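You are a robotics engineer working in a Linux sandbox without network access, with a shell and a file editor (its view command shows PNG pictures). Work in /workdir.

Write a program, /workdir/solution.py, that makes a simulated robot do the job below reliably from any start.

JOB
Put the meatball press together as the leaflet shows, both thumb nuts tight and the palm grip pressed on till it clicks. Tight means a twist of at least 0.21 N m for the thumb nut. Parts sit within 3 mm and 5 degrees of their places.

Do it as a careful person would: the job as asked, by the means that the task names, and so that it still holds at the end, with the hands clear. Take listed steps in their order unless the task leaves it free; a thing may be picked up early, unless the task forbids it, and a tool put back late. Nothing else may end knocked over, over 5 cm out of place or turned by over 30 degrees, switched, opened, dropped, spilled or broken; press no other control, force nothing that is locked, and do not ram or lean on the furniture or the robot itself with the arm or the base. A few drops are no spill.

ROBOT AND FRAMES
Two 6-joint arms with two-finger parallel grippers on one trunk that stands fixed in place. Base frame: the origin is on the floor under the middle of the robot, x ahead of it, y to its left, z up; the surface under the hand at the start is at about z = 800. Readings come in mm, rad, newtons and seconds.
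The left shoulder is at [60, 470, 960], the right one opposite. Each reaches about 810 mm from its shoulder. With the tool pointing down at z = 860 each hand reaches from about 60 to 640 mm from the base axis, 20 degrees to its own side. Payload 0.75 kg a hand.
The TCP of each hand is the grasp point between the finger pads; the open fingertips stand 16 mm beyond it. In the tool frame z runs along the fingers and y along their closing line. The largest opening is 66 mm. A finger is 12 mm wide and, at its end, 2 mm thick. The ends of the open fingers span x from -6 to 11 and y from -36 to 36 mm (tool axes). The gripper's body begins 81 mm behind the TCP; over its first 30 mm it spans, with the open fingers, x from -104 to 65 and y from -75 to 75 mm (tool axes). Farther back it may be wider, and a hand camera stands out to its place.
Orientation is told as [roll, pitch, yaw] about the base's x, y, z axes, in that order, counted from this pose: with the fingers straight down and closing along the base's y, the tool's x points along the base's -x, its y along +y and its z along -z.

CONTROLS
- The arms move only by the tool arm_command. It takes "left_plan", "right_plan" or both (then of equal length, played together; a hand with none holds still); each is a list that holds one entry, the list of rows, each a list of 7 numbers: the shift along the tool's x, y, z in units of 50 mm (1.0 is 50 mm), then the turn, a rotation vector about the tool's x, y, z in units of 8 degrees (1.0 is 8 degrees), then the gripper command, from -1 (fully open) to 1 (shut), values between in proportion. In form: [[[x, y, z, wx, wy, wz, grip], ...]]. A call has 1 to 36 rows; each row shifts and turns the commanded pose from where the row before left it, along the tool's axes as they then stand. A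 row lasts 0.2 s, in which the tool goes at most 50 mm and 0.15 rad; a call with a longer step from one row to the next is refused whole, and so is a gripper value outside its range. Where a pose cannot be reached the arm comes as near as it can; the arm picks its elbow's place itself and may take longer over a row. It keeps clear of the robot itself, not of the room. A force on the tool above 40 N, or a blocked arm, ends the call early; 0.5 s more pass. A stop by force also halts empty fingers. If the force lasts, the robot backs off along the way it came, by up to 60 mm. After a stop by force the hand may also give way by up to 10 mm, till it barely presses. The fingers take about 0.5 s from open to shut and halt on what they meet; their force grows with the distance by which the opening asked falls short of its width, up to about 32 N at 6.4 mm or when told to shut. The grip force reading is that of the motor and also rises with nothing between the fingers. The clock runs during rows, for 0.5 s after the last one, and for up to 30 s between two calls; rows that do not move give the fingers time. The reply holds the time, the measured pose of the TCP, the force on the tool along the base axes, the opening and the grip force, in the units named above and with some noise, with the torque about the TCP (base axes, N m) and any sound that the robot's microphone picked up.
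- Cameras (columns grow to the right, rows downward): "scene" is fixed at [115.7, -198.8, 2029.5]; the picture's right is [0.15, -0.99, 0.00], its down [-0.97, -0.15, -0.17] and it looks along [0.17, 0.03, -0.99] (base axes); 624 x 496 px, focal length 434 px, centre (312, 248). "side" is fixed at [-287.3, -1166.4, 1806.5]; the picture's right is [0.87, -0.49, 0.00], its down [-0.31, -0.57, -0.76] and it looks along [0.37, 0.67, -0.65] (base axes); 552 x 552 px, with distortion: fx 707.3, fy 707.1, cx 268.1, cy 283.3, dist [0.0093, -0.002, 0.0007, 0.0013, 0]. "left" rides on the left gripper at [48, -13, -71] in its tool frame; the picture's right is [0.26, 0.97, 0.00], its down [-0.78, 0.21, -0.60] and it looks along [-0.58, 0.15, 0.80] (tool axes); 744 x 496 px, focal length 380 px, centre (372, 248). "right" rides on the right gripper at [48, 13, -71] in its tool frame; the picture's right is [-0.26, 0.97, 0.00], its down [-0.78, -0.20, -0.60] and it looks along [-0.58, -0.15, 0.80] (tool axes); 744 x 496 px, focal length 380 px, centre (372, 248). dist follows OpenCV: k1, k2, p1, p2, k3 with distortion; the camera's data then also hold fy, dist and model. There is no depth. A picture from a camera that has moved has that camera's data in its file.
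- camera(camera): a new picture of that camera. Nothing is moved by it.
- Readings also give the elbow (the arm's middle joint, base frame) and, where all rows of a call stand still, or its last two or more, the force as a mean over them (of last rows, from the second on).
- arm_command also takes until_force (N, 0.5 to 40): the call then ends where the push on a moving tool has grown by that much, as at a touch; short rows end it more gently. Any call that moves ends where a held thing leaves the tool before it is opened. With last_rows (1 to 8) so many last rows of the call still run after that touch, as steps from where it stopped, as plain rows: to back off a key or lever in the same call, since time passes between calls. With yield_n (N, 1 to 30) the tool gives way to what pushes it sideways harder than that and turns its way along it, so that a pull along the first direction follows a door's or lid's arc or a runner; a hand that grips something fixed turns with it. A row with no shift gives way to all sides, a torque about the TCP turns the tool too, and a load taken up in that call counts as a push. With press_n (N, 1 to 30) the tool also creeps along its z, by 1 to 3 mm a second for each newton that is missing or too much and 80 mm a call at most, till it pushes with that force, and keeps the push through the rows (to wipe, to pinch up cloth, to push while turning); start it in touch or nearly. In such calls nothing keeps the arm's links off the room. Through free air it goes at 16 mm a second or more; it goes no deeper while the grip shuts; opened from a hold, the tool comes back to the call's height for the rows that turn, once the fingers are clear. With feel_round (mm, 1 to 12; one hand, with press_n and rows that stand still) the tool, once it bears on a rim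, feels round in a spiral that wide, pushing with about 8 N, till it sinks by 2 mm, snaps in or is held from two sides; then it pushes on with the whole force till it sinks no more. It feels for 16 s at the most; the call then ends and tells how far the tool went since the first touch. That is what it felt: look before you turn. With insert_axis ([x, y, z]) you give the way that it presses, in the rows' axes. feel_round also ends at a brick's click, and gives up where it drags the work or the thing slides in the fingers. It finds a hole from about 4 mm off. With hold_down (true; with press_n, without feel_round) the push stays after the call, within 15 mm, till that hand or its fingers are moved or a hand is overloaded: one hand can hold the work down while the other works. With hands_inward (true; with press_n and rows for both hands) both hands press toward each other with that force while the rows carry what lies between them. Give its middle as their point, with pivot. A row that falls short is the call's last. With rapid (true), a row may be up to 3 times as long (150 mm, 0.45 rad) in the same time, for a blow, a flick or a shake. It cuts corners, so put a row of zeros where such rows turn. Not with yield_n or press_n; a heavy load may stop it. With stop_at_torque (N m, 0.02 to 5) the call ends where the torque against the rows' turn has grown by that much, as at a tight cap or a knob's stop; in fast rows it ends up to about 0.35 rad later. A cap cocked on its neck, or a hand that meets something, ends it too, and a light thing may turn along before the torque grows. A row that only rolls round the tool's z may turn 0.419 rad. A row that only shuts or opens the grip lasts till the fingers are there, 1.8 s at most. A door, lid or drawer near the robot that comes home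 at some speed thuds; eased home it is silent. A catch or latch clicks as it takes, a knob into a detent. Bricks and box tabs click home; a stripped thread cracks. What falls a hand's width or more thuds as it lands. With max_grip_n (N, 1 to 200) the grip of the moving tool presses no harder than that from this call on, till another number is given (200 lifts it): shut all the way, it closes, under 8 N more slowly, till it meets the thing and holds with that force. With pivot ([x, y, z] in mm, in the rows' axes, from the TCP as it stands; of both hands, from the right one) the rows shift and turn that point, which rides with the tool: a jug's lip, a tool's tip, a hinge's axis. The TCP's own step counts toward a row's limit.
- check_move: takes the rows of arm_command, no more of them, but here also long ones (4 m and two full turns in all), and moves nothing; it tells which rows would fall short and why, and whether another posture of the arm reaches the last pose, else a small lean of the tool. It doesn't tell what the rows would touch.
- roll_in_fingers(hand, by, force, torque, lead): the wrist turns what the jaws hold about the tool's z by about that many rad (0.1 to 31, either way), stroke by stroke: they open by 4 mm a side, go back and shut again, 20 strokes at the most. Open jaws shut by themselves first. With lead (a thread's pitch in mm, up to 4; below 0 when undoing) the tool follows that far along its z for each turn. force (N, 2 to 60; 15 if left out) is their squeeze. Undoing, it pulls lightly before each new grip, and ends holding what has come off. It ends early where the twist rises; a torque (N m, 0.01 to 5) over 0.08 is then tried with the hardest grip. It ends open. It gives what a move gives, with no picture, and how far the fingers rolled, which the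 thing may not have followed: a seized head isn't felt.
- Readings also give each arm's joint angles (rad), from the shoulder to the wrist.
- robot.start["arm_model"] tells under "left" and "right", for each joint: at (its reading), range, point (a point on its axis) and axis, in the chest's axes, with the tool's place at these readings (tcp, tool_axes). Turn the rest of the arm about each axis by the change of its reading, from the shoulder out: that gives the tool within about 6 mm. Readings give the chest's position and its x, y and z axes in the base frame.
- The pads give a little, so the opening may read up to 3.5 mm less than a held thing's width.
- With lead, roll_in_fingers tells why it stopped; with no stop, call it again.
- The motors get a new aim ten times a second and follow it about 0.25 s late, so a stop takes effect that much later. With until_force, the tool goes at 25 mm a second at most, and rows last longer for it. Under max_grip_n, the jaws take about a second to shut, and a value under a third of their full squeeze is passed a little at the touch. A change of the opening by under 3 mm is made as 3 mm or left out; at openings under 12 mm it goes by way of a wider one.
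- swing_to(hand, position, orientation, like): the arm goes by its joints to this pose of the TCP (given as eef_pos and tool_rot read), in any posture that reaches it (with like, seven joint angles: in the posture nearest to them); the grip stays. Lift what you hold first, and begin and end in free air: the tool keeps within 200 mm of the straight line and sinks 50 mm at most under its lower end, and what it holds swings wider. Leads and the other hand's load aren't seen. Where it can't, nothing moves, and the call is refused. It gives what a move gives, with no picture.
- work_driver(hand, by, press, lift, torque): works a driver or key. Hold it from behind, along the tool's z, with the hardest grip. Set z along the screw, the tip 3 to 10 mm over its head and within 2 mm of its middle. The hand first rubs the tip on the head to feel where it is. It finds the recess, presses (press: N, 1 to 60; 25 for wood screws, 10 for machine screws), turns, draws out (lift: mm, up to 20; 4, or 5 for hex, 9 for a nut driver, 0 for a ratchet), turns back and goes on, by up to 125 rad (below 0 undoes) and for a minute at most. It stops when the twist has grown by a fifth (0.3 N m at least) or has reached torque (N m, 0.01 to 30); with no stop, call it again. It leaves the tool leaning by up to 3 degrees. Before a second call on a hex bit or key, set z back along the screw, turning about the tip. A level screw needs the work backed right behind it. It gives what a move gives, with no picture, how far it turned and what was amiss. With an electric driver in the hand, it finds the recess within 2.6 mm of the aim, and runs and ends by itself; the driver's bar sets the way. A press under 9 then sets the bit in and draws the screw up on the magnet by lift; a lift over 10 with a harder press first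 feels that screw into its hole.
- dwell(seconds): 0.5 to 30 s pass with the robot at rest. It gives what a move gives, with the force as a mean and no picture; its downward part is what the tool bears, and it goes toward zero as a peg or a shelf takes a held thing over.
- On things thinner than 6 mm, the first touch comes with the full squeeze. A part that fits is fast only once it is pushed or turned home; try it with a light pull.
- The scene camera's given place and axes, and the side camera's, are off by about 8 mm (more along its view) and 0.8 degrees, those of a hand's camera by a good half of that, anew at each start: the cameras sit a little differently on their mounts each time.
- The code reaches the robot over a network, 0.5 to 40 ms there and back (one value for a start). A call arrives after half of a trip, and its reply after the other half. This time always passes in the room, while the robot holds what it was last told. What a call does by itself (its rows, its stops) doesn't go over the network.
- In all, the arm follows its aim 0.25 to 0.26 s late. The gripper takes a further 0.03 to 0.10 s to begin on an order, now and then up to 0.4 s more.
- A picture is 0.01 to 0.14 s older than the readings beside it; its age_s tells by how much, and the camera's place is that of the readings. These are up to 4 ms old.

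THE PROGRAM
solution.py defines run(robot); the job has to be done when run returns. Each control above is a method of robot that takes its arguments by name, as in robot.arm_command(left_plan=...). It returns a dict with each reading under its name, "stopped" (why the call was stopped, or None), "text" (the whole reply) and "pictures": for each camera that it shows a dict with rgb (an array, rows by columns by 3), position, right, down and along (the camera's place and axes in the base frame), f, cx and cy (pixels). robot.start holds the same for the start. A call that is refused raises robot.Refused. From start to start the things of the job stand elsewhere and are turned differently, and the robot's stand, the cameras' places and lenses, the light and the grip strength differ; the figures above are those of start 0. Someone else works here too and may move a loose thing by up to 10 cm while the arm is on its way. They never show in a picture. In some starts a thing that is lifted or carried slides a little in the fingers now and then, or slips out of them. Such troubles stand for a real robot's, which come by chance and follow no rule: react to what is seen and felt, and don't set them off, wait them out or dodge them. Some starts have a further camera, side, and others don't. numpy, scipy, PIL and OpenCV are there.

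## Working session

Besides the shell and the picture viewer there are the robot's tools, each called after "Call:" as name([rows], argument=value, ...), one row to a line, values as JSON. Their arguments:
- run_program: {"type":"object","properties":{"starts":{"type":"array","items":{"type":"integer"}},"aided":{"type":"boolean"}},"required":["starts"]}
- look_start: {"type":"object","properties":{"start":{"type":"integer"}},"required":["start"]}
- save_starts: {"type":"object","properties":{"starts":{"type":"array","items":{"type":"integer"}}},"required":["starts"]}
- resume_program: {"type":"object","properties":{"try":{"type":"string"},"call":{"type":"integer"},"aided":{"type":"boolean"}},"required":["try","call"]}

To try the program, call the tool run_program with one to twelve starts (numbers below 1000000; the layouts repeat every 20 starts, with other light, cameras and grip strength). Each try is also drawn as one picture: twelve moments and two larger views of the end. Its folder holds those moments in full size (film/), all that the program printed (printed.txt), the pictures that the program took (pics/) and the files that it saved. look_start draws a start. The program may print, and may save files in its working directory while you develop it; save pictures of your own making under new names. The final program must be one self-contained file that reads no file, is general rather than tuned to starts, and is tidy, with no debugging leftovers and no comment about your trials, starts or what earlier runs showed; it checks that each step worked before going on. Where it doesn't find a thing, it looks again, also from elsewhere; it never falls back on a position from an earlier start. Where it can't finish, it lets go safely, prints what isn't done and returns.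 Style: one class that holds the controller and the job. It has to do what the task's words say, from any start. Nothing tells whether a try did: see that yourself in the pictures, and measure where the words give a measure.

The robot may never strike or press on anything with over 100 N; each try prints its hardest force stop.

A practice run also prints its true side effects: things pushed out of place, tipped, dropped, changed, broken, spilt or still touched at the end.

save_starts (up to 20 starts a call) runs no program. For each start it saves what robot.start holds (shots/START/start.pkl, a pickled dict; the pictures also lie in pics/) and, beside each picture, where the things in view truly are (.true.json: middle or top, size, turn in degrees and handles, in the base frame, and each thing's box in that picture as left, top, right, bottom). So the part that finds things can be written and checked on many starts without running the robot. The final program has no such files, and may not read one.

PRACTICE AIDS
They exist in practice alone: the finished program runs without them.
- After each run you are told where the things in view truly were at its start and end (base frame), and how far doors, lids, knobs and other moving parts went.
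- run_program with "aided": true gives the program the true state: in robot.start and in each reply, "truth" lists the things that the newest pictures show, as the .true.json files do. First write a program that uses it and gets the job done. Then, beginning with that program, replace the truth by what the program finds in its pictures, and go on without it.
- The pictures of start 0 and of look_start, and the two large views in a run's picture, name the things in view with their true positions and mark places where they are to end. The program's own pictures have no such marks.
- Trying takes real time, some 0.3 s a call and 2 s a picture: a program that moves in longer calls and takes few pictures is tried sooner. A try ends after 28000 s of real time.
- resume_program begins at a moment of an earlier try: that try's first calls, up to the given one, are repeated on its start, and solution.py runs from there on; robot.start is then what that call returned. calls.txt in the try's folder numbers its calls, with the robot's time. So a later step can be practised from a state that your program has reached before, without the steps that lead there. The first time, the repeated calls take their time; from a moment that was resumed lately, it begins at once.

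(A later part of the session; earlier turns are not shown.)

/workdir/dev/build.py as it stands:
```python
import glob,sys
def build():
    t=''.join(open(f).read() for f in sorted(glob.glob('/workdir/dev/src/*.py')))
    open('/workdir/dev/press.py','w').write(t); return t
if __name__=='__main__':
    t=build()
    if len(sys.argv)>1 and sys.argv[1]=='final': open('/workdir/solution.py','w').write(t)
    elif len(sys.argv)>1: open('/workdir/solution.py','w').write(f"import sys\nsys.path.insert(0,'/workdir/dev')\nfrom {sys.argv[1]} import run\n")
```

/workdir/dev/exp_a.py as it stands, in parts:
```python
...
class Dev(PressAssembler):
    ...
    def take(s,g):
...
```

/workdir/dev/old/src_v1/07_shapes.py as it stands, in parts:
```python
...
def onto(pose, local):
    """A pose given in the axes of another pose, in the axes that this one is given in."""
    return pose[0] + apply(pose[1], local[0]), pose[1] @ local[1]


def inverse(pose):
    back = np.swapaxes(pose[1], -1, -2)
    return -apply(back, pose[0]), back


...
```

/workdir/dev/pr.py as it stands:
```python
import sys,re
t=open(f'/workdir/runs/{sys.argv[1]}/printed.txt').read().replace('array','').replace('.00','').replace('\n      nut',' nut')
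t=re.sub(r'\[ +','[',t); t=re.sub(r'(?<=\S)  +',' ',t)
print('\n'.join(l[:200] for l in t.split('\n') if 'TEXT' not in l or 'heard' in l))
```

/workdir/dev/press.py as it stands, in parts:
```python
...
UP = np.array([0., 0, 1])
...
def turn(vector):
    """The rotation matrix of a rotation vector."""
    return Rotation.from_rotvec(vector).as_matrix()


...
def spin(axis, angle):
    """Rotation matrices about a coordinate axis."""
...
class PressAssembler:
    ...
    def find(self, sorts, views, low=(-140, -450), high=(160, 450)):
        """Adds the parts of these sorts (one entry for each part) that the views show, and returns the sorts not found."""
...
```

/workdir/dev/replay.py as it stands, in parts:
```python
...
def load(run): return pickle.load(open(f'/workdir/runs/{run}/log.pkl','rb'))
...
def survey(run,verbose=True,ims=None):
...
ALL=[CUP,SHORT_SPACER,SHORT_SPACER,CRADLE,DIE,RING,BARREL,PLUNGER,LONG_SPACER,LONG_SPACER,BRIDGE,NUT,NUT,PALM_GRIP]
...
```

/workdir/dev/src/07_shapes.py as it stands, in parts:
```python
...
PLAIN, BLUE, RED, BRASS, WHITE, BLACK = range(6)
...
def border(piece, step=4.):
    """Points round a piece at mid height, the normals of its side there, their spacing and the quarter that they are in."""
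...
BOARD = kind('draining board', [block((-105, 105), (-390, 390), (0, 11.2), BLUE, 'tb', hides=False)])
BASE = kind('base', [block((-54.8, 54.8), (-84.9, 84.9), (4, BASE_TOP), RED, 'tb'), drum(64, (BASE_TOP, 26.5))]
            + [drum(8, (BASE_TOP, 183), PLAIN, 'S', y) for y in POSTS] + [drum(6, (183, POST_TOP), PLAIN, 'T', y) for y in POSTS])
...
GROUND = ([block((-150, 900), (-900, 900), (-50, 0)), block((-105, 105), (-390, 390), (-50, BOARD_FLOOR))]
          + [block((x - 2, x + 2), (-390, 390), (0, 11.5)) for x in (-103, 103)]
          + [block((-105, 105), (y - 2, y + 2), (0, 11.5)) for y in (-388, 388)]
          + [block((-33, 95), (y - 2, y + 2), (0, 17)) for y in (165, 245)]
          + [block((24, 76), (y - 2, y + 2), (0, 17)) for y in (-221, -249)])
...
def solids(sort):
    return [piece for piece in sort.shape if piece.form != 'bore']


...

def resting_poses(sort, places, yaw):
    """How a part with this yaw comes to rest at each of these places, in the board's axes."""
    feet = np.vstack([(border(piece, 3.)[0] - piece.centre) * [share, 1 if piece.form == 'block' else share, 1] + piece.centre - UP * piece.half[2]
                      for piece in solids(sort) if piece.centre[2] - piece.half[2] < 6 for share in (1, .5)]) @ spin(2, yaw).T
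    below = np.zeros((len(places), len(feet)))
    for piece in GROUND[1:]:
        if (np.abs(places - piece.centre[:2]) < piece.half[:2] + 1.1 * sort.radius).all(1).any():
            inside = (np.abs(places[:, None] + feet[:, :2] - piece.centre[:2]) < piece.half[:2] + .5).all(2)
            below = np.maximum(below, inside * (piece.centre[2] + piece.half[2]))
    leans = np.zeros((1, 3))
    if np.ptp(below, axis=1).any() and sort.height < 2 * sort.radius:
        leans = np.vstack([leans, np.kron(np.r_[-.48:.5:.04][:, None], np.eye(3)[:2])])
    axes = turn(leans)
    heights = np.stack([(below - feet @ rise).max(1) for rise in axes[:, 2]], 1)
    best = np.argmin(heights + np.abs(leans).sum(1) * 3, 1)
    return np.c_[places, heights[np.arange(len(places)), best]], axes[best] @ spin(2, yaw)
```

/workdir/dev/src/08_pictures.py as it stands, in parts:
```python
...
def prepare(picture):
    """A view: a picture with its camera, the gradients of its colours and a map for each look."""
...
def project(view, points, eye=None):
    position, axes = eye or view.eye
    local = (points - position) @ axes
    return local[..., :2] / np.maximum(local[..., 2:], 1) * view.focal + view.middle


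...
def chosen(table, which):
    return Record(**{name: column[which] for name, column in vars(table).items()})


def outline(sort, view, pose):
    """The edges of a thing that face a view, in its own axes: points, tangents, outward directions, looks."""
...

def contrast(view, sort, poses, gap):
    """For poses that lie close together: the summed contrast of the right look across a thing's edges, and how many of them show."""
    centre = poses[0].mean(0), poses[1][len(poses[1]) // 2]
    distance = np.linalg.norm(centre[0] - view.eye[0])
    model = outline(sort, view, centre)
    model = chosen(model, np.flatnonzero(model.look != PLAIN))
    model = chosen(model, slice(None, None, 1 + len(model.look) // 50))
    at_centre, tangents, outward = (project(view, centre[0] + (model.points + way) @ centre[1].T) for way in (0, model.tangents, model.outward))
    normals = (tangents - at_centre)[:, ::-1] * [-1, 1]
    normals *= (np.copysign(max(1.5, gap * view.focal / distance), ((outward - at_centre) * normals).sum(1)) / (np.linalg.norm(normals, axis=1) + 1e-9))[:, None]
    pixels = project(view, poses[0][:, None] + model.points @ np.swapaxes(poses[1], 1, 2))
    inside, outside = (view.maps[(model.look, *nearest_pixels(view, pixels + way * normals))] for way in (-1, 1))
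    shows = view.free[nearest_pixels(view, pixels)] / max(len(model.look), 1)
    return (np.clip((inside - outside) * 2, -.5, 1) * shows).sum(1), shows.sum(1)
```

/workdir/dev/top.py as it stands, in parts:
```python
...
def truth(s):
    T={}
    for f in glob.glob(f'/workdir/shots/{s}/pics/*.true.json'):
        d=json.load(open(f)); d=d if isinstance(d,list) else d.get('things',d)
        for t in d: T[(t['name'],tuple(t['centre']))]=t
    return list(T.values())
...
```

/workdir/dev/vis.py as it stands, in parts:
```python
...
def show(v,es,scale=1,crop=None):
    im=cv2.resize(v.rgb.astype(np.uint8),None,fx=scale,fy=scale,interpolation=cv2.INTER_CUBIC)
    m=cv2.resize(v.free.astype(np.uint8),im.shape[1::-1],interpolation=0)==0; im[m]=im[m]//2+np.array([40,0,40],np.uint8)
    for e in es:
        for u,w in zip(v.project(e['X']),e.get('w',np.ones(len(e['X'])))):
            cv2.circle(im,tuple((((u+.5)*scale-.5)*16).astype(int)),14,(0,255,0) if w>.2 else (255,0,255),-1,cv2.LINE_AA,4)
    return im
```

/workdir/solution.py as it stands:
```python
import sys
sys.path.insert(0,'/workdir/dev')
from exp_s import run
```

```bash
cd /workdir/dev; cat exp_a.py pics.py sheet.py z.py top.py; ls /workdir/runs /workdir/shots; ls /workdir/shots/0 /workdir/shots/0/pics; cp /workdir/runs/027_start0/pics/$(ls /workdir/runs/027_start0/pics | grep scene | grep png | tail -1) /workdir/v/a.png
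```

```text
from devbot import *
from kfit import CAMP,camR
from top import truth
class Dev(PressAssembler):
    def __init__(s,robot,start=8):
        super().__init__(robot) if 'left' in robot.start['pictures'] else super().__init__(robot)
    def nominal_eye(s,h): return CAMP[h],camR(h)
    def say(s,h,tag,pose=None):
        r=s.reply; p,R=s.tool_pose(h)
        e='' if pose is None else f'err {p-pose[0]} {turn_vector(R@pose[1].T)*1e3}'
        print(f'#{len(s.robot.log)-1}',r['time'],tag,e,'F',r[h+'_force'],'M',r[h+'_moment'],'w',r[h+'_grip_width'],r[h+'_grip_force'])
    def pic(s,h,tag=''):
        last=s.reply; r=s.robot.camera(camera=h); s.robot.log[-1][1].update(tag=tag,eye=s.eye_pose(h),tools={k:s.tool_pose(k) for k in HANDS},q={k:s.joints(k) for k in HANDS},widths={k:s.width(k) for k in HANDS}); return r
    def true(s,r,name,near):
        c=[t for t in r.get('truth',[]) if KINDS.get(t['name']) is name]
        if c: t=min(c,key=lambda t:np.linalg.norm(np.array(t['centre'])-near)); return np.array(t['centre'])-s.base.position,np.array(t['foot_top_z'])-809,t['tilt'],t['yaw']
    def take(s,g):
        h,part=g.hand,g.part; k=part.kind; arm=s.arm[h]
        s.park(OTHER[h])
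        pose=onto(pose_of(part),g.grip); pre=(pose[0]-APPROACH*pose[1][:,2],pose[1])
        s.travel(h,s.readings_for(h,*pre),min(k.width+14,66)); s.settle(h,pre,across=1.5,along=2); r=s.pic(h,'pre '+k.name)
        tt=s.true(r,k,part.position)
        if tt and np.linalg.norm(tt[0][:2]+s.base.position[:2]-part.position[:2])>6: print('MOVED',tt); part.position[:2]=tt[0][:2]+s.base.position[:2]; return Dev.take(s,g)
        s.slide(h,pose,8); s.settle(h,pose,across=1,along=1); s.say(h,'at grasp',pose)
        s.grip(h,0,6,max_grip_n=k.squeeze); s.say(h,'closed',pose)
        arm.goal=s.joints(h); arm.held=part
        hp=onto(inverse(s.tool_pose(h)),pose_of(part)); hp[0][1]=k.offset ; arm.hold=thing(k,*hp)
        s.pic(h,'held '+k.name)
        s.slide(h,(pose[0]+45*UP,pose[1]),8); s.say(h,'lifted')
    def placing(s,g):
        h,k=g.hand,g.part.kind; arm=s.arm[h]
        yaws=np.radians(np.arange(0,360,10) if k.headings is None else [0,180])
        grips=onto((np.zeros(3),spin(2,yaws)),inverse(pose_of(arm.hold)))
        c=s.rate_placings(h,g.part,g.seat,grips); i=np.argmin(c); print('place cost',c[i],'heading',np.degrees(np.arctan2(*grips[1][i][1::-1,2])))
        return onto(s.seat_pose(g.seat),(grips[0][i],grips[1][i]))
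    def put(s,g,hover=8):
        h,k=g.hand,g.part.kind; arm=s.arm[h]; o=OTHER[h]
        pose=s.placing(g); at=lambda z:(pose[0]+z*UP,pose[1])
        s.travel(h,s.readings_for(h,*at(g.seat.drop+14)))
        foot=[arm.hold.position]; s.settle(h,at(g.seat.drop+hover),foot,.7); s.say(h,'hover',at(g.seat.drop+hover))
        tgt=s.seat_pose(g.seat)[0]+UP*(g.seat.drop+10); q=s.viewpoint(o,tgt,190,25,skip=[s.base])
        if q is not None: s.travel(o,q,66); r=s.pic(o,'watch '+k.name); print('  true',s.true(r,k,tgt))
        s.pic(h,'hover '+k.name)
        s.settle(h,at(g.seat.drop+2),foot,.7); s.say(h,'hover',at(g.seat.drop+2))
        z=max(g.seat.drop-12,-3); s.slide(h,at(z),3,touching=True); s.say(h,'entered',at(z))
        if z>-3:
            if s.tool_pose(h)[0][2]-at(z)[0][2]>7: print('BLOCKED'); s.pic(o,'blocked'); raise s.Trouble('blocked')
            s.slide(h,at(-3),8,touching=True); s.say(h,'down',pose)
        s.grip(h,min(k.width+9,66),3); arm.held=arm.hold=None; s.say(h,'open',pose)
        g.part.position,g.part.axes=s.seat_pose(g.seat); g.part.fitted=True
        p,R=s.tool_pose(h); s.slide(h,(p-45*R[:,2]+3*UP,R),8)
        r=s.pic(o,'done '+k.name); print('  true',s.true(r,k,g.part.position),[(t['centre'],t['yaw']) for t in r['truth'] if t['name']=='press base'])
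    def step(s,seats):
        seats=list(seats)
        while seats:
            g=s.choose_grip([t for t in s.things if t.kind is seats[0].kind and not t.fitted],seats)
            print('==',g.part.kind.name,g.hand,g.style,g.seat.y,round(g.cost,1))
            s.take(g); s.put(g); seats=[x for x in seats if x is not g.seat]
@guarded
def run(robot):
    b=Dev(robot); cal8(b); from_truth(b,truth(8))
    b.park('left'); b.park('right')
    for seats in SEATS[:4]: b.step(seats)
import sys,pickle
from sheet import sheet
log=pickle.load(open(f'/workdir/runs/{sys.argv[1]}/log.pkl','rb'))
P=[(f'{i} {a["camera"]} {a.get("tag","")}',r['pictures'][a['camera']]['rgb']) for i,(k,a,r) in enumerate(log) if k=='camera']
if len(sys.argv)<3: print([f'{i}:{p[0]}' for i,p in enumerate(P)])
else:
    idx=[i for i in eval(sys.argv[2]) if i<len(P)]; sheet([P[i][1] for i in idx],'/workdir/v/a.png',int(sys.argv[3]),float(sys.argv[4]),[P[i][0] for i in idx])
import sys,pickle,cv2,numpy as np
def sheet(ims,out,cols=3,scale=1.0,labels=None):
    ims=[cv2.resize(i,None,fx=scale,fy=scale,interpolation=cv2.INTER_AREA if scale<1 else cv2.INTER_CUBIC) for i in ims]
    H=max(i.shape[0] for i in ims); W=max(i.shape[1] for i in ims)
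    rows=(len(ims)+cols-1)//cols; S=np.zeros((rows*H,cols*W,3),np.uint8)
    for k,i in enumerate(ims):
        S[k//cols*H:k//cols*H+i.shape[0],k%cols*W:k%cols*W+i.shape[1]]=i
        if labels: cv2.putText(S,str(labels[k]),(k%cols*W+4,k//cols*H+16),0,.55,(255,255,0),1,cv2.LINE_AA)
    cv2.imwrite(out,S[...,::-1])
if __name__=='__main__':
    log=pickle.load(open(sys.argv[1],'rb'))
    P=[(a[1],r['pictures'][a[0]]['rgb']) for k,a,r in log if k=='pic']
    idx=list(eval(sys.argv[2]))
    sheet([P[i][1] for i in idx],'/workdir/v/a.png',int(sys.argv[3]),float(sys.argv[4]),[f'{i} {P[i][0]}' for i in idx])
import sys,pickle,cv2,numpy as np
# z.py run  "[(idx,x0,y0,x1,y1),...]" size
log=pickle.load(open(f'/workdir/runs/{sys.argv[1]}/log.pkl','rb'))
S=int(sys.argv[3]) if len(sys.argv)>3 else 600
out=[]
for i,x0,y0,x1,y1 in eval(sys.argv[2]):
    k,a,r=log[i]; im=r['pictures'][a['camera']]['rgb'][y0:y1,x0:x1]
    im=(255*(im/255.)**.7).astype(np.uint8)
    f=S/im.shape[0]; out.append(cv2.resize(im,(int(im.shape[1]*f),S),interpolation=cv2.INTER_CUBIC))
cv2.imwrite('/workdir/v/a.png',np.hstack(out)[...,::-1])
import pickle,json,glob,cv2,numpy as np,sys
from sheet import sheet
def truth(s):
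    T={}
    for f in glob.glob(f'/workdir/shots/{s}/pics/*.true.json'):
        d=json.load(open(f)); d=d if isinstance(d,list) else d.get('things',d)
        for t in d: T[(t['name'],tuple(t['centre']))]=t
    return list(T.values())
def proj(p,X):
    R=np.c_[p['right'],p['down'],p['along']]; y=(X-p['position'])@R
    return y[...,:2]/y[...,2:]*p['f']+[p['cx']-.5,p['cy']-.5]
if __name__=='__main__':
    ims=[]
    for s in range(20):
        r=pickle.load(open(f'/workdir/shots/{s}/start.pkl','rb')); p=r['pictures']['scene']
        b=[t for t in truth(s) if t['name']=='press base'][0]['centre']
        y,x=np.meshgrid(np.arange(550,-950,-3.),np.arange(350,-300,-3.)); X=np.dstack([x+b[0],y+b[1],x*0+810])
        im=cv2.remap(p['rgb'],proj(p,X).astype(np.float32),None,cv2.INTER_CUBIC)
        for yy in (-390,-435,390): cv2.line(im,(int((550-yy)/3),0),(int((550-yy)/3),8),(255,255,0))
        ims.append(im)
    sheet(ims,'../v/a.png',4,1,list(range(20)))
/workdir/runs:
002_start3
003_start8
004_start8
005_start8
006_start3
006_start8
007_start3
007_start8
008_start8
009_start8
010_start8
011_start8
012_start8
013_start8
014_start8
015_start8
016_start8
017_start8
018_start8
019_start8
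020_start8
021_start8
022_start8
023_start8
024_start8
025_start8
026_start8
027_start0
027_start1
027_start2
027_start3
027_start4
027_start5
027_start6
027_start7
027_start8
027_start9

/workdir/shots:
0
1
10
11
12
13
14
15
16
17
18
19
2
3
4
5
6
7
8
9
/workdir/shots/0:
pics
start.pkl

/workdir/shots/0/pics:
000_left.json
000_left.png
000_left.true.json
000_right.json
000_right.png
000_right.true.json
000_scene.json
000_scene.png
000_scene.true.json
000_side.json
000_side.png
000_side.true.json
```

View /workdir/v/a.png

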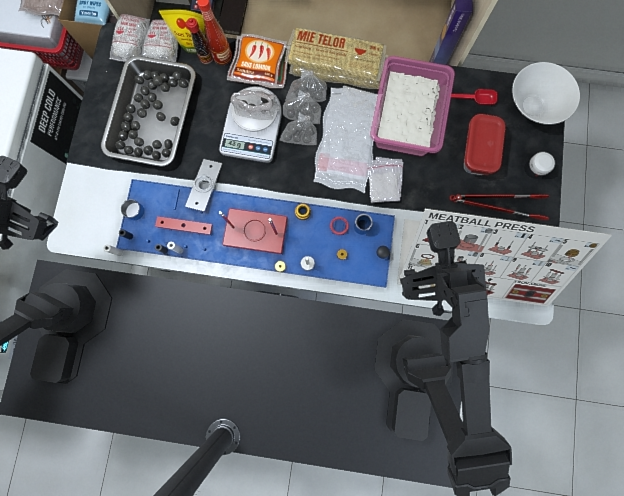

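```bash
cd /workdir/dev; python3 build.py; cat > t_prof.py <<'E'
from replay import *
import cProfile,pstats
pr=cProfile.Profile(); pr.enable()
t0=time.time(); b,views,c,log=survey('027_start0'); t1=time.time(); miss=b.find(ALL,views); print(t1-t0,time.time()-t1,time.process_time())
pr.disable(); pstats.Stats(pr).sort_stats('cumtime').print_stats(28)
E
python3 t_prof.py | cut -c1-150 | grep -v '^$'; nproc; python3 -c "import numpy; numpy.show_config()" | grep -i -A3 blas | head -20
```

```text
4.105234861373901 77.40720987319946 100.400992602
         10125086 function calls (10125084 primitive calls) in 81.512 seconds
   Ordered by: cumulative time
   List reduced from 322 to 28 due to restriction <28>
   ncalls  tottime  percall  cumtime  percall filename:lineno(function)
        1    0.000    0.000   77.407   77.407 /workdir/dev/press.py:1051(find)
       11    0.014    0.001   77.393    7.036 /workdir/dev/press.py:1031(candidates)
       11    0.197    0.018   62.772    5.707 /workdir/dev/press.py:1010(likely_places)
     2091   19.591    0.009   35.605    0.017 /workdir/dev/press.py:310(resting_poses)
    13826    5.789    0.000   26.563    0.002 /workdir/dev/press.py:511(contrast)
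   590318   18.563    0.000   18.563    0.000 {method 'reduce' of 'numpy.ufunc' objects}
      107    0.006    0.000   17.997    0.168 /workdir/dev/press.py:503(best_alignment)
      371    0.178    0.000   17.989    0.048 /workdir/dev/press.py:474(align)
    42645    0.038    0.000   10.248    0.000 {method 'all' of 'numpy.ndarray' objects}
    21660    1.921    0.000    7.477    0.000 /workdir/dev/press.py:370(outline)
    80054    7.399    0.000    7.399    0.000 /workdir/dev/press.py:348(project)
     8242    2.310    0.000    6.933    0.001 /workdir/dev/press.py:402(edges_in)
    41478    4.893    0.000    6.302    0.000 /workdir/dev/press.py:522(<genexpr>)
    47284    2.927    0.000    4.565    0.000 /workdir/dev/press.py:293(first_hit)
      452    3.399    0.008    4.549    0.010 /workdir/dev/press.py:442(best_twist)
   197311    0.098    0.000    4.527    0.000 {method 'max' of 'numpy.ndarray' objects}
        1    0.000    0.000    4.105    4.105 /workdir/dev/replay.py:15(survey)
        1    0.000    0.000    3.450    3.450 /workdir/dev/press.py:1065(study)
     5450    0.010    0.000    2.658    0.000 /workdir/dev/press.py:489(<genexpr>)
     4253    1.197    0.000    2.648    0.001 /workdir/dev/press.py:423(profiles)
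    53973    1.054    0.000    2.280    0.000 /workdir/dev/press.py:360(nearest_pixels)
       24    0.002    0.000    1.897    0.079 /workdir/dev/press.py:976(observe)
        2    0.000    0.000    1.547    0.774 /workdir/dev/press.py:952(observe_fingers)
2
    "blas": {
      "name": "scipy-openblas",
      "found": true,
      "version": "0.3.30",
      "detection method": "pkgconfig",
      "openblas configuration": "OpenBLAS 0.3.30  USE64BITINT DYNAMIC_ARCH NO_AFFINITY Haswell MAX_THREADS=64",
      "pc file directory": "/project/.openblas"
    },
    "lapack": {
      "name": "scipy-openblas",
      "found": true,
      "version": "0.3.30",
      "detection method": "pkgconfig",
      "openblas configuration": "OpenBLAS 0.3.30  USE64BITINT DYNAMIC_ARCH NO_AFFINITY Haswell MAX_THREADS=64",
      "pc file directory": "/project/.openblas"
    }
numpy/__config__.py:155: UserWarning: Install `pyyaml` for better output
  warnings.warn("Install `pyyaml` for better output", stacklevel=1)
```

```bash
cd /workdir/dev; df -h /workdir | tail -1; du -sh /workdir/runs; ls /workdir/runs/027_start0 /workdir/runs/027_start0/pics | head -30; python3 - <<'E'
import re
p='src/07_shapes.py'; t=open(p).read()
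i=t.index('def resting_poses')
t=t[:i]+'''def ground_heights():
    """The ground's height at each mm, with the board's middle in the middle."""
    heights = np.zeros((1201, 1801), np.float32)
    for piece in GROUND[1:]:
        (x0, y0, _), (x1, y1, top) = (piece.centre + way * piece.half + [600, 900, 0] for way in (-1, 1))
        patch = heights[int(x0):int(x1) + 1, int(y0):int(y1) + 1]
        np.maximum(patch, top, out=patch)
    return heights


GROUND_HEIGHT = ground_heights()


def resting_poses(sort, places, yaw):
    """How a part with this yaw comes to rest at each of these places, in the board's axes."""
    feet = np.vstack([(border(piece, 3. + sort.radius / 40)[0] - piece.centre) * [share, 1, 1] + piece.centre - UP * piece.half[2]
                      for piece in solids(sort) if piece.centre[2] - piece.half[2] < 6 for share in (1, .4)]) @ spin(2, yaw).T
    below = GROUND_HEIGHT[tuple((feet[:, i, None] + places[:, i] + middle).astype(int) for i, middle in enumerate((600.5, 900.5)))]
    leans = np.zeros((1, 3))
    if np.ptp(below, axis=0).any() and sort.height < 2 * sort.radius:
        steepest = np.minimum(7 / sort.shape[0].half[1::-1], .48)
        leans = np.kron(np.linspace(-1, 1, 17)[:, None], np.eye(3)[:2] * steepest[:, None]) @ spin(2, yaw * (not sort.round)).T
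    axes = turn(leans)
    heights = np.stack([(below - (feet @ rise).astype(np.float32)[:, None]).max(0) for rise in axes[:, 2]], 1)
    best = np.argmin(heights + np.abs(leans).sum(1) * 3, 1)
    return np.c_[places, heights[np.arange(len(places)), best]], axes[best] @ spin(2, yaw)
'''
open(p,'w').write(t)
p='src/08_pictures.py'; t=open(p).read()
i=t.index('def contrast')
t=t[:i]+'''def contrast(view, sort, poses, gap):
    """For poses that lie close together: the summed contrast of the right look across a thing's edges, and how many of them show."""
    centre = poses[0].mean(0), poses[1][len(poses[1]) // 2]
    model = outline(sort, view, centre)
    model = chosen(model, np.flatnonzero(model.look != PLAIN))
    model = chosen(model, slice(None, None, 1 + len(model.look) // 40))
    at_centre, tangents, outward = (project(view, centre[0] + (model.points + way) @ centre[1].T) for way in (0, model.tangents, model.outward))
    normals = (tangents - at_centre)[:, ::-1] * [-1, 1]
    reach = max(1.5, gap * view.focal / np.linalg.norm(centre[0] - view.eye[0]))
    normals *= (np.copysign(reach, ((outward - at_centre) * normals).sum(1)) / (np.linalg.norm(normals, axis=1) + 1e-9))[:, None]
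    position, axes = onto(inverse(view.eye), poses)
    x, y, z = (np.c_[axes[:, i], position[:, i]].astype(np.float32) @ np.c_[model.points, np.ones(len(normals))].T.astype(np.float32) for i in range(3))
    height, width = view.free.shape
    pixels = [(value * view.focal / np.maximum(z, 1) + middle + .5).astype(np.int32) for value, middle in zip((x, y), view.middle.tolist())]
    outside, edge, inside = (np.clip(pixels[0] + shift[0], 0, width - 1) + width * np.clip(pixels[1] + shift[1], 0, height - 1)
                             for shift in np.rint([normals.T, 0 * normals.T, -normals.T]).astype(np.int32))
    shows = view.free.take(edge) / np.float32(max(len(normals), 1))
    step = view.maps.take(inside + model.look * view.free.size) - view.maps.take(outside + model.look * view.free.size)
    return (np.clip(step * 2, -.5, 1) * shows).sum(1), shows.sum(1)


def rectangle_in(view, sort, middle, reach):
    """The pose of the flat, coloured thing that suits a view from above best, within reach of middle."""
    piece, step = sort.shape[0], 3.
    grid = np.stack(np.meshgrid(*(np.arange(-far, far + 1, step) for far in reach + piece.half[:2] + 30), [0.], indexing='ij'), -1)[:, :, 0]
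    top = cv2.remap(view.maps[piece.look], project(view, middle + grid + UP * sort.height).astype(np.float32), None, cv2.INTER_LINEAR)
    stencil = grid[(np.abs(grid[:, 0, 0]) < piece.half[0] + .35 * piece.half[1] + 20)][:, np.abs(grid[0, :, 1]) < 1.2 * piece.half[1] + 20]
    found = []
    for yaw in np.arange(-.35, .351, .005):
        outside = (np.abs(stencil @ spin(2, yaw))[..., :2] - piece.half[:2]).max(-1)
        weights = np.clip(-outside / step, -1, 1) * np.where(np.abs(outside) < 18, 1, .1 * (outside < 0))
        scores = cv2.filter2D(top, -1, weights, borderType=cv2.BORDER_CONSTANT) / weights[weights > 0].sum()
        found.append((scores.max(), middle + grid.reshape(-1, 3)[scores.argmax()] + stencil[tuple(np.array(weights.shape) // 2)] * -1, yaw))
    score, position, yaw = max(found, key=lambda entry: entry[0])
    return (position, spin(2, yaw)), score
'''
open(p,'w').write(t)
E
python3 build.py; python3 t_prof.py | cut -c1-150 | grep -v '^$' | head -16
cat > t_rect.py <<'E'
from replay import *
from top import truth
for s in range(20):
    p=pickle.load(open(f'/workdir/shots/{s}/start.pkl','rb'))['pictures']['scene']; v=prepare(p); c=[t for t in truth(s) if t['name']=='press base'][0]['centre']
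    t0=time.time(); (P,R),sc=rectangle_in(v,BOARD,np.array([420,0,800.]),np.array([200,200])); (Q,S),sb=rectangle_in(v,BASE,P+9*UP,np.array([40,200]))
    o=f'{s} {P[:2]-c[:2]} {np.arctan2(R[1,0],R[0,0]):.3f} {sc:.2f} base {(Q-P)[:2]} {np.arctan2(S[1,0],S[0,0]):.3f} {sb:.2f} {time.time()-t0:.1f}s'
    if s<10:
        v=prepare([r for k,a,r in load(f'027_start{s}') if k=='camera'][0]['pictures']['scene'])
        (P,R),sc=rectangle_in(v,BOARD,np.array([420,0,800.]),np.array([200,200])); (Q,S),sb=rectangle_in(v,BASE,P+9*UP,np.array([40,200]))
        o+=f' || {P[:2]-c[:2]} {np.arctan2(R[1,0],R[0,0]):.3f} {sc:.2f} base {(Q-P)[:2]} {np.arctan2(S[1,0],S[0,0]):.3f} {sb:.2f}'
    print(o)
E
python3 t_rect.py
```

```text
/dev/vda        252G  2.4G   79G   3% /
835M	/workdir/runs
/workdir/runs/027_start0:
calls.txt
film
film.png
log.pkl
pics
printed.txt
solution.py

/workdir/runs/027_start0/pics:
000_left.json
000_left.png
000_right.json
000_right.png
000_scene.json
000_scene.png
000_side.json
000_side.png
004_scene.json
004_scene.png
006_left.json
006_left.png
009_left.json
009_left.png
011_left.json
011_left.png
013_left.json
013_left.png
016_left.json
016_left.png
4.400754451751709 35.61318874359131 60.968481423
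         12818207 function calls (12818205 primitive calls) in 40.014 seconds
   Ordered by: cumulative time
   List reduced from 330 to 28 due to restriction <28>
   ncalls  tottime  percall  cumtime  percall filename:lineno(function)
        1    0.000    0.000   35.613   35.613 /workdir/dev/press.py:1082(find)
       11    0.015    0.001   35.599    3.236 /workdir/dev/press.py:1062(candidates)
      107    0.006    0.000   20.341    0.190 /workdir/dev/press.py:513(best_alignment)
      382    0.204    0.001   20.333    0.053 /workdir/dev/press.py:484(align)
       11    0.168    0.015   18.877    1.716 /workdir/dev/press.py:1041(likely_places)
    13826    1.652    0.000   13.812    0.001 /workdir/dev/press.py:521(contrast)
     8890    2.644    0.000    7.909    0.001 /workdir/dev/press.py:412(edges_in)
    22308    1.756    0.000    7.298    0.000 /workdir/dev/press.py:380(outline)
   537703    5.595    0.000    5.595    0.000 {method 'reduce' of 'numpy.ufunc' objects}
      474    3.784    0.008    5.020    0.011 /workdir/dev/press.py:452(best_twist)
    48896    3.079    0.000    4.814    0.000 /workdir/dev/press.py:293(first_hit)
0 [ -3. -15.] 0.010 0.53 base [-27. -33.] 0.020 0.31 1.6s || [ -3. -15.] 0.005 0.68 base [-33. -18.] 0.020 0.51
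1 [ 7. -8.] 0.005 0.62 base [ 33. -33.] -0.055 0.63 1.5s || [ 7. -8.] 0.005 0.67 base [ 33. -33.] -0.015 0.73
2 [  2.  23.] 0.000 0.62 base [-18. -39.] 0.015 0.54 1.4s || [  2.  23.] 0.005 0.73 base [-15. -42.] 0.015 0.58
3 [  3.  17.] 0.005 0.64 base [ 33. -18.] -0.015 0.86 1.5s || [  3.  17.] 0.005 0.64 base [ 33. -18.] -0.015 0.84
4 [-6. -2.] -0.010 0.63 base [  9. -24.] -0.055 0.38 1.4s || [-6. -2.] -0.010 0.70 base [ 15. -21.] -0.020 0.57
5 [-3. -1.] -0.010 0.54 base [  0.  93.] 0.015 0.35 1.4s || [-3. -1.] -0.010 0.53 base [-30. -72.] -0.045 0.55
6 [ -5. -13.] 0.000 0.67 base [ 45. -39.] 0.015 0.57 1.5s || [ -5. -13.] 0.000 0.69 base [ 48. -42.] -0.015 0.61
7 [ 27.  11.] 0.005 0.53 base [-72.  -6.] -0.010 0.88 1.4s || [ 30.   2.] 0.005 0.64 base [-75.   3.] 0.015 0.87
8 [  9.  12.] 0.000 0.61 base [ 21.  15.] -0.045 0.73 1.4s || [  9.  12.] -0.005 0.71 base [ 24.  24.] -0.015 0.88
9 [ 5.  4.] 0.005 0.71 base [ 39.  18.] 0.015 0.70 1.6s || [ 8.  4.] 0.005 0.71 base [ 36.  18.] 0.015 0.70
10 [ 23.   6.] 0.020 0.66 base [ 42. -39.] -0.015 0.63 1.5s
11 [ 4.  9.] 0.005 0.71 base [ 39. -57.] 0.055 0.58 1.5s
12 [-9. 17.] -0.005 0.56 base [-75.  -9.] -0.010 0.64 1.5s
13 [ 2.  2.] -0.010 0.66 base [ 18. -39.] -0.015 0.51 1.5s
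14 [10. -6.] -0.015 0.58 base [  3. -54.] 0.020 0.46 1.6s
15 [  4. -25.] 0.005 0.67 base [ 21. -30.] 0.050 0.46 1.5s
16 [11. -8.] 0.010 0.57 base [-15. -18.] -0.020 0.47 1.4s
17 [24. -6.] 0.000 0.52 base [ 42. -27.] -0.015 0.76 1.5s
18 [-2. -3.] 0.010 0.55 base [ -3. -45.] 0.015 0.38 1.6s
19 [-3.  5.] 0.000 0.65 base [  6. -33.] -0.010 0.58 1.5s
```

```bash
cd /workdir/dev; python3 - <<'E'
p='src/08_pictures.py'; t=open(p).read()
i=t.index('def rectangle_in')
t=t[:i]+'''def rectangle_in(view, sort, middle, reach):
    """The pose of a coloured slab, within reach (x, y) of middle, that suits a view from above best, and how well."""
    piece, step = sort.shape[0], 3.
    grid, stencil = ((np.moveaxis(np.mgrid[-x:x + 1, -y:y + 1, :1], 0, -1) * step)[:, :, 0]
                     for x, y in ((piece.half[:2] + more + 20) // step for more in (reach, .35 * piece.half[1::-1])))
    spots = project(view, middle + grid + UP * (piece.centre + piece.half))
    top = cv2.remap(view.maps[piece.look], spots.astype(np.float32), None, cv2.INTER_LINEAR)
    found = []
    for yaw in np.arange(-.35, .351, .005):
        outside = (np.abs(stencil @ spin(2, yaw))[..., :2] - piece.half[:2]).max(-1)
        weights = np.clip(-outside / step, -1, 1) * np.where(np.abs(outside) < 18, 1, .1 * (outside < 0))
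        scores = cv2.filter2D(top, -1, weights, borderType=cv2.BORDER_CONSTANT) / weights[weights > 0].sum()
        found.append(((middle + grid.reshape(-1, 3)[scores.argmax()], spin(2, yaw)), scores.max()))
    return max(found, key=lambda entry: entry[1])
'''
open(p,'w').write(t)
E
export OPENBLAS_NUM_THREADS=1; python3 build.py; python3 t_rect.py
```

```text
0 [ -3. -15.] 0.005 0.53 base [-3.  3.] 0.005 0.42 1.4s || [ -3. -15.] 0.000 0.68 base [ 0.  0.] 0.005 0.69
1 [ 7. -5.] 0.010 0.62 base [ 0. -3.] 0.005 0.90 1.6s || [ 7. -8.] 0.010 0.67 base [ 0. -3.] 0.005 1.07
2 [  2.  23.] 0.000 0.63 base [ 0. -6.] 0.005 0.65 1.5s || [  2.  23.] 0.000 0.74 base [ 0. -6.] -0.005 0.71
3 [  3.  17.] 0.005 0.64 base [ 0. -3.] 0.005 1.01 1.5s || [  3.  17.] 0.005 0.64 base [ 0. -3.] 0.005 0.98
4 [-6. -2.] -0.005 0.63 base [ 3.  0.] 0.005 0.57 1.6s || [-6. -2.] -0.010 0.70 base [ 0.  0.] -0.005 0.82
5 [-3. -1.] -0.005 0.55 base [  24.  201.] -0.005 0.40 1.6s || [-3. -1.] -0.005 0.53 base [ 0. -3.] -0.005 0.69
6 [ -5. -10.] 0.000 0.67 base [ 3. -3.] -0.005 0.88 1.5s || [ -5. -10.] 0.000 0.69 base [ 0. -3.] 0.005 0.92
7 [ 27.  11.] 0.010 0.52 base [ 0. -3.] 0.005 1.04 1.5s || [ 30.   2.] 0.010 0.64 base [-3.  3.] 0.005 1.04
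8 [  9.  12.] 0.000 0.61 base [ 0.  0.] 0.005 1.00 1.5s || [  9.  12.] 0.000 0.72 base [ 0.  0.] 0.005 1.19
9 [ 8.  4.] 0.000 0.71 base [ 0.  0.] 0.005 1.10 1.5s || [ 8.  4.] 0.000 0.71 base [ 0.  0.] 0.005 1.09
10 [ 23.   6.] 0.020 0.66 base [ 3. -3.] 0.005 0.94 1.5s
11 [ 4.  9.] 0.000 0.71 base [ 3. -3.] -0.005 0.84 1.5s
12 [-9. 17.] 0.000 0.56 base [-3.  0.] 0.005 1.08 1.4s
13 [ 2.  2.] -0.010 0.66 base [ 0. -6.] -0.005 0.78 1.5s
14 [10. -6.] -0.015 0.58 base [ 0. -6.] -0.005 0.55 1.5s
15 [  4. -25.] 0.000 0.67 base [ 0.  0.] -0.005 0.66 1.4s
16 [11. -8.] 0.010 0.57 base [ 0.  3.] -0.005 0.58 1.4s
17 [24. -6.] 0.000 0.52 base [ 0. -3.] -0.005 1.00 1.4s
18 [-2. -3.] 0.010 0.56 base [ 9.  3.] 0.160 0.43 1.4s
19 [-3.  5.] 0.000 0.66 base [ 0. -3.] 0.005 0.77 1.4s
```

```bash
cd /workdir/dev; grep -n "squeeze" old/press_v1.py | cut -c1-220; python3 pr.py 025_start8 | head -40; python3 pr.py 026_start8 | tail -42 | cut -c1-170
```

```text
145:def kind(name, shape, mass=0., width=0., grip_at=0., tilt=45., squeeze=200., headings=None, tip_floor=3., roll_cost=1., offset=0.):
148:    return Record(name=name, shape=shape, mass=mass, width=width, grip_at=grip_at, tilt=tilt, squeeze=squeeze,
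((([1, 60, 200]), ([191, 208]), 3, -112.0), [([349.0, 11.0], -90.0)])
#9 1079.2 wiggled 1.2 to -4 err [-0.42 1.17 4.80] [12.12 -3.48 0.79] F [5.3, 8.9, 2.0] M [-0.09, 0.2, 0.04] w 28.4 27.5
((([1, 61, 186]), ([176, 196]), 7, -105.0), [([349.0, 11.0], -90.0)])
foot at [0.65 60.95 176.80]
#11 1081.5 open err [-0.66 2.43 3.41] [21.92 -4.48 5.72] F [1.1, 0.8, -3.7] M [-0.11, -0.03, 0.04] w 38.1 0.0
  true (([1, 61, 184]), ([176, 191]), 0, -104.0) [([349.0, 11.0, 902.0], -90.0)]
[checkpoint 474 released]
0 176.0 [0.18, 0.03, 0.11, 0.23] ((([1, 61, 183]), ([176, 191]), 0, 140.0), [([349.0, 11.0], -90.0)])
1 175.58 [0.18, 0.03, 0.12, 0.19] ((([1, 61, 183]), ([175, 191]), 0, 19.0), [([349.0, 12.0], -90.0)])
2 175.16000000000003 [0.13, 0.04, 0.12, 0.22] ((([1, 62, 183]), ([175, 190]), 0, -104.0), [([349.0, 12.0], -90.0)])
3 174.74000000000004 [0.12, 0.06, 0.13, 0.18] ((([1, 62, 182]), ([175, 190]), 0, 140.0), [([349.0, 12.0], -90.0)])
4 174.32000000000005 [0.17, 0.07, 0.1, 0.18] ((([1, 62, 182]), ([174, 189]), 0, 21.0), [([349.0, 12.0], -90.0)])
5 173.90000000000006 [0.16, 0.07, 0.15, 0.19] ((([1, 62, 181]), ([174, 189]), 0, -102.0), [([349.0, 12.0], -90.0)])
6 173.48000000000008 [0.16, 0.01, 0.14, 0.17] ((([1, 62, 181]), ([173, 188]), 0, 140.0), [([349.0, 12.0], -90.0)])
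7 173.0600000000001 [0.15, 0.03, 0.12, 0.22] ((([1, 62, 181]), ([173, 188]), 0, 20.0), [([349.0, 12.0], -90.0)])
8 172.6400000000001 [0.17, 0.04, 0.12, 0.15] ((([1, 62, 180]), ([173, 188]), 0, -101.0), [([349.0, 12.0], -90.0)])
9 172.2200000000001 [0.16, 0.07, 0.11, 0.15] ((([1, 62, 180]), ([172, 187]), 0, 140.0), [([349.0, 12.0], -90.0)])
10 171.80000000000013 [0.16, 0.0, 0.09, 0.14] ((([1, 62, 179]), ([172, 187]), 0, 21.0), [([349.0, 12.0], -90.0)])
11 171.38000000000014 [0.18, 0.02, 0.13, 0.12] ((([1, 62, 179]), ([171, 186]), 0, -100.0), [([349.0, 12.0], -90.0)])
12 170.96000000000015 [0.19, -0.02, 0.11, 0.19] ((([1, 62, 178]), ([171, 186]), 0, 140.0), [([349.0, 12.0], -90.0)])
13 170.54000000000016 [0.17, 0.05, 0.12, 0.18] ((([1, 62, 178]), ([171, 186]), 0, 21.0), [([349.0, 12.0], -90.0)])
14 170.12000000000018 [0.18, 0.2, 0.15, 0.13, 0.1, 0.05, 0.07, 0.06, 0.12, 0.13, 0.17, 0.21] ((([1, 62, 178]), ([170, 185]), 0, -101.0), [([349.0, 12.0], -90.0)])
15 169.7000000000002 [0.2, 0.15, 0.19, 0.1, 0.1, 0.04, 0.05, 0.08, 0.1, 0.14, 0.15, 0.18] ((([1, 62, 177]), ([170, 185]), 0, 140.0), [([349.0, 12.0], -90.0)])
16 169.3 [0.18, 0.16, 0.18, 0.13, 0.06, 0.0, 0.05, 0.08, 0.14, 0.13, 0.2, 0.17] ((([1, 62, 177]), ([169, 184]), 0, 22.0), [([350.0, 12.0], -90.0)])
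17 169.3 [0.2, 0.22, 0.15, 0.16, 0.1, 0.07, 0.07, 0.14, 0.1, 0.19, 0.23, 0.27] ((([1, 62, 176]), ([169, 184]), 0, -101.0), [([350.0, 12.0], -90.0)])
18 169.3 [0.36, 0.52] ((([1, 62, 176]), ([169, 184]), 0, -116.0), [([350.0, 12.0], -89.0)])
[checkpoint 671 tight]

  true (([-0.30, -0.50, 235]), ([219, 251]), 0, -107.0)
[checkpoint 691 hover]
#21 1482.6 wiggled 1.2 to 5 err [0.07 0.89 -1.51] [-5.43 -0.06 -0.70] F [-0.5, -0.5, -1.3] M [0.17, 0.0, 0.05] w 34.3 29.7
   grip (([-0.30, 0.50, 219]), ([203, 235]), 0, -106.0) plunger (([-0.30, -0.50, 161]), ([107, 215]), 1, 179.0) [([350.0, 12.0], -89.0)]
[checkpoint 693 in]
#23 1483.7 z 3.0 err [1.21 1 -0.09] [-1.48 -2.60 -2.34] F [3.9, 5.2, 7.4] M [-0.35, 0.07, -0.02] w 34.3 29.7
   grip (([0.70, 1.50, 219]), ([203, 235]), 0, -107.0) plunger (([0.70, -0.50, 161]), ([107, 216]), 1, 179.0) [([350.0, 12.0], -89.0)]
#24 1484.9 z 1.0 err [1.41 0.87 1.62] [4.26 -5.37 3.62] F [-1.4, -2.4, 6.5] M [0.02, -0.11, -0.04] w 34.3 30.3
   grip (([1.70, 1.50, 218]), ([202, 235]), 0, -106.0) plunger (([0.70, -0.50, 161]), ([107, 216]), 1, 179.0) [([350.0, 12.0], -89.0)]
#25 1486.0 z -1.0 err [1.35 0.82 3.61] [3.54 -6.26 5.30] F [0.1, -0.2, 6.8] M [-0.1, 0.01, -0.02] w 34.3 30.2
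   grip (([1.70, 0.50, 219]), ([202, 235]), 0, -106.0) plunger (([0.70, -0.50, 161]), ([107, 215]), 1, 179.0) [([350.0, 12.0], -89.0)]
#26 1487.2 z -3.0 err [1.62 1.21 5.56] [5.98 -6.42 3.56] F [1.9, 3.0, 11.9] M [-0.33, 0.23, 0.01] w 34.3 30.3
   grip (([1.70, 1.50, 218]), ([202, 235]), 0, -106.0) plunger (([0.70, 0.50, 161]), ([107, 215]), 1, 179.0) [([350.0, 12.0], -89.0)]
#27 1488.3 z -5.0 err [1.88 1.29 7.81] [9.42 -10.75 3.87] F [2.8, 3.7, 13.4] M [-0.31, 0.25, 0.02] w 34.3 29.9
   grip (([1.70, 1.50, 218]), ([202, 235]), 0, -106.0) plunger (([0.70, 0.50, 161]), ([107, 216]), 1, 179.0) [([350.0, 12.0], -89.0)]
#28 1489.4 z -7.0 err [1.90 1.29 9.81] [12.18 -12.43 3.77] F [0.2, 1.6, 13.2] M [-0.35, 0.19, -0.04] w 34.3 29.2
   grip (([1.70, 1.50, 218]), ([202, 235]), 0, -106.0) plunger (([0.70, 0.50, 161]), ([107, 216]), 1, 179.0) [([350.0, 12.0], -89.0)]
#29 1490.6 z -9.0 err [2.37 1.46 11.60] [14.64 -14.08 3.20] F [1.9, 0.7, 15.5] M [-0.35, 0.21, 0.02] w 34.3 29.5
   grip (([2.70, 1.50, 218]), ([202, 235]), 1, -106.0) plunger (([1.70, 0.50, 161]), ([107, 216]), 1, 179.0) [([350.0, 12.0], -89.0)]
#30 1491.7 z -11.0 err [2.60 1.58 13.59] [19.29 -16.97 2.88] F [1.5, 1.7, 15.5] M [-0.33, 0.22, 0.02] w 34.3 29.9
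   grip (([2.70, 1.50, 218]), ([202, 235]), 1, -106.0) plunger (([1.70, 0.50, 161]), ([107, 216]), 1, 179.0) [([350.0, 12.0], -89.0)]
#31 1492.8 z -13.0 err [3.01 1.95 15.73] [22.92 -18.69 2.37] F [1.4, 0.7, 16.2] M [-0.32, 0.28, -0.01] w 34.3 29.4
   grip (([2.70, 1.50, 218]), ([202, 235]), 1, -106.0) plunger (([1.70, 0.50, 161]), ([107, 216]), 1, 179.0) [([350.0, 12.0], -89.0)]
#32 1494.0 z -15.0 err [3.16 2.07 17.71] [25.98 -20.58 2.20] F [0.1, -0.6, 18.0] M [-0.36, 0.18, 0.04] w 34.3 29.5
   grip (([2.70, 1.50, 218]), ([202, 235]), 1, -106.0) plunger (([1.70, 0.50, 161]), ([107, 216]), 1, 180.0) [([350.0, 12.0], -89.0)]
#33 1495.1 z -17.0 err [3 1.79 19.58] [30.81 -23.51 2.06] F [1.3, 0.6, 17.0] M [-0.33, 0.13, 0.02] w 34.3 30.1
   grip (([2.70, 1.50, 218]), ([202, 235]), 1, -106.0) plunger (([1.70, 0.50, 161]), ([107, 216]), 1, 180.0) [([350.0, 12.0], -89.0)]
#34 1496.1 z -19.0 err [3.07 1.78 21.55] [34.45 -25.75 1.87] F [0.7, 0.4, 18.9] M [-0.34, 0.1, 0.01] w 34.3 30.2
   grip (([2.70, 1.50, 218]), ([202, 235]), 1, -106.0) plunger (([1.70, 0.50, 161]), ([107, 216]), 1, 180.0) [([350.0, 12.0], -89.0)]
#35 1497.2 z -21.0 err [3.21 2.13 23.43] [37.11 -27.33 1.91] F [-0.3, -0.3, 21.0] M [-0.38, 0.17, -0.02] w 34.3 29.8
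   grip (([2.70, 2.50, 218]), ([202, 235]), 2, -106.0) plunger (([1.70, 0.50, 161]), ([107, 216]), 2, 180.0) [([350.0, 12.0], -89.0)]
#36 1498.3 z -23.0 err [3.40 2.34 25.42] [40.43 -29.37 1.76] F [-1.2, -0.1, 21.1] M [-0.38, 0.12, 0.03] w 34.3 30.1
   grip (([2.70, 2.50, 218]), ([202, 235]), 2, -106.0) plunger (([1.70, 0.50, 161]), ([106, 216]), 2, 180.0) [([350.0, 12.0], -89.0)]
#37 1499.5 z -25.0 err [3.72 2.48 27.20] [42.71 -30.87 1.36] F [-1.2, -2.0, 22.6] M [-0.42, 0.12, -0.02] w 34.3 29.9
   grip (([3.70, 2.50, 218]), ([201, 235]), 2, -107.0) plunger (([1.70, 0.50, 161]), ([106, 216]), 2, 180.0) [([350.0, 12.0], -89.0)]
#38 1500.6 z -27.0 err [3.64 2.35 29.15] [47.30 -33.65 1.27] F [-0.7, -0.8, 23.6] M [-0.37, 0.11, 0.02] w 34.3 29.3
   grip (([3.70, 2.50, 218]), ([201, 235]), 3, -107.0) plunger (([1.70, 0.50, 161]), ([106, 216]), 2, 180.0) [([350.0, 12.0], -89.0)]
  #39 TEXT ['heard: snap']
#39 1501.6 z -29.0 err [3.43 2.27 30.19] [45.57 -33.93 3.09] F [-1.4, -3.6, 24.4] M [-0.35, 0.12, 0.0] w 34.3 29.7
   grip (([2.70, 2.50, 218]), ([200, 235]), 3, -107.0) plunger (([1.70, 0.50, 161]), ([106, 216]), 2, 180.0) [([350.0, 12.0], -89.0)]
[checkpoint 711 pressed]
```

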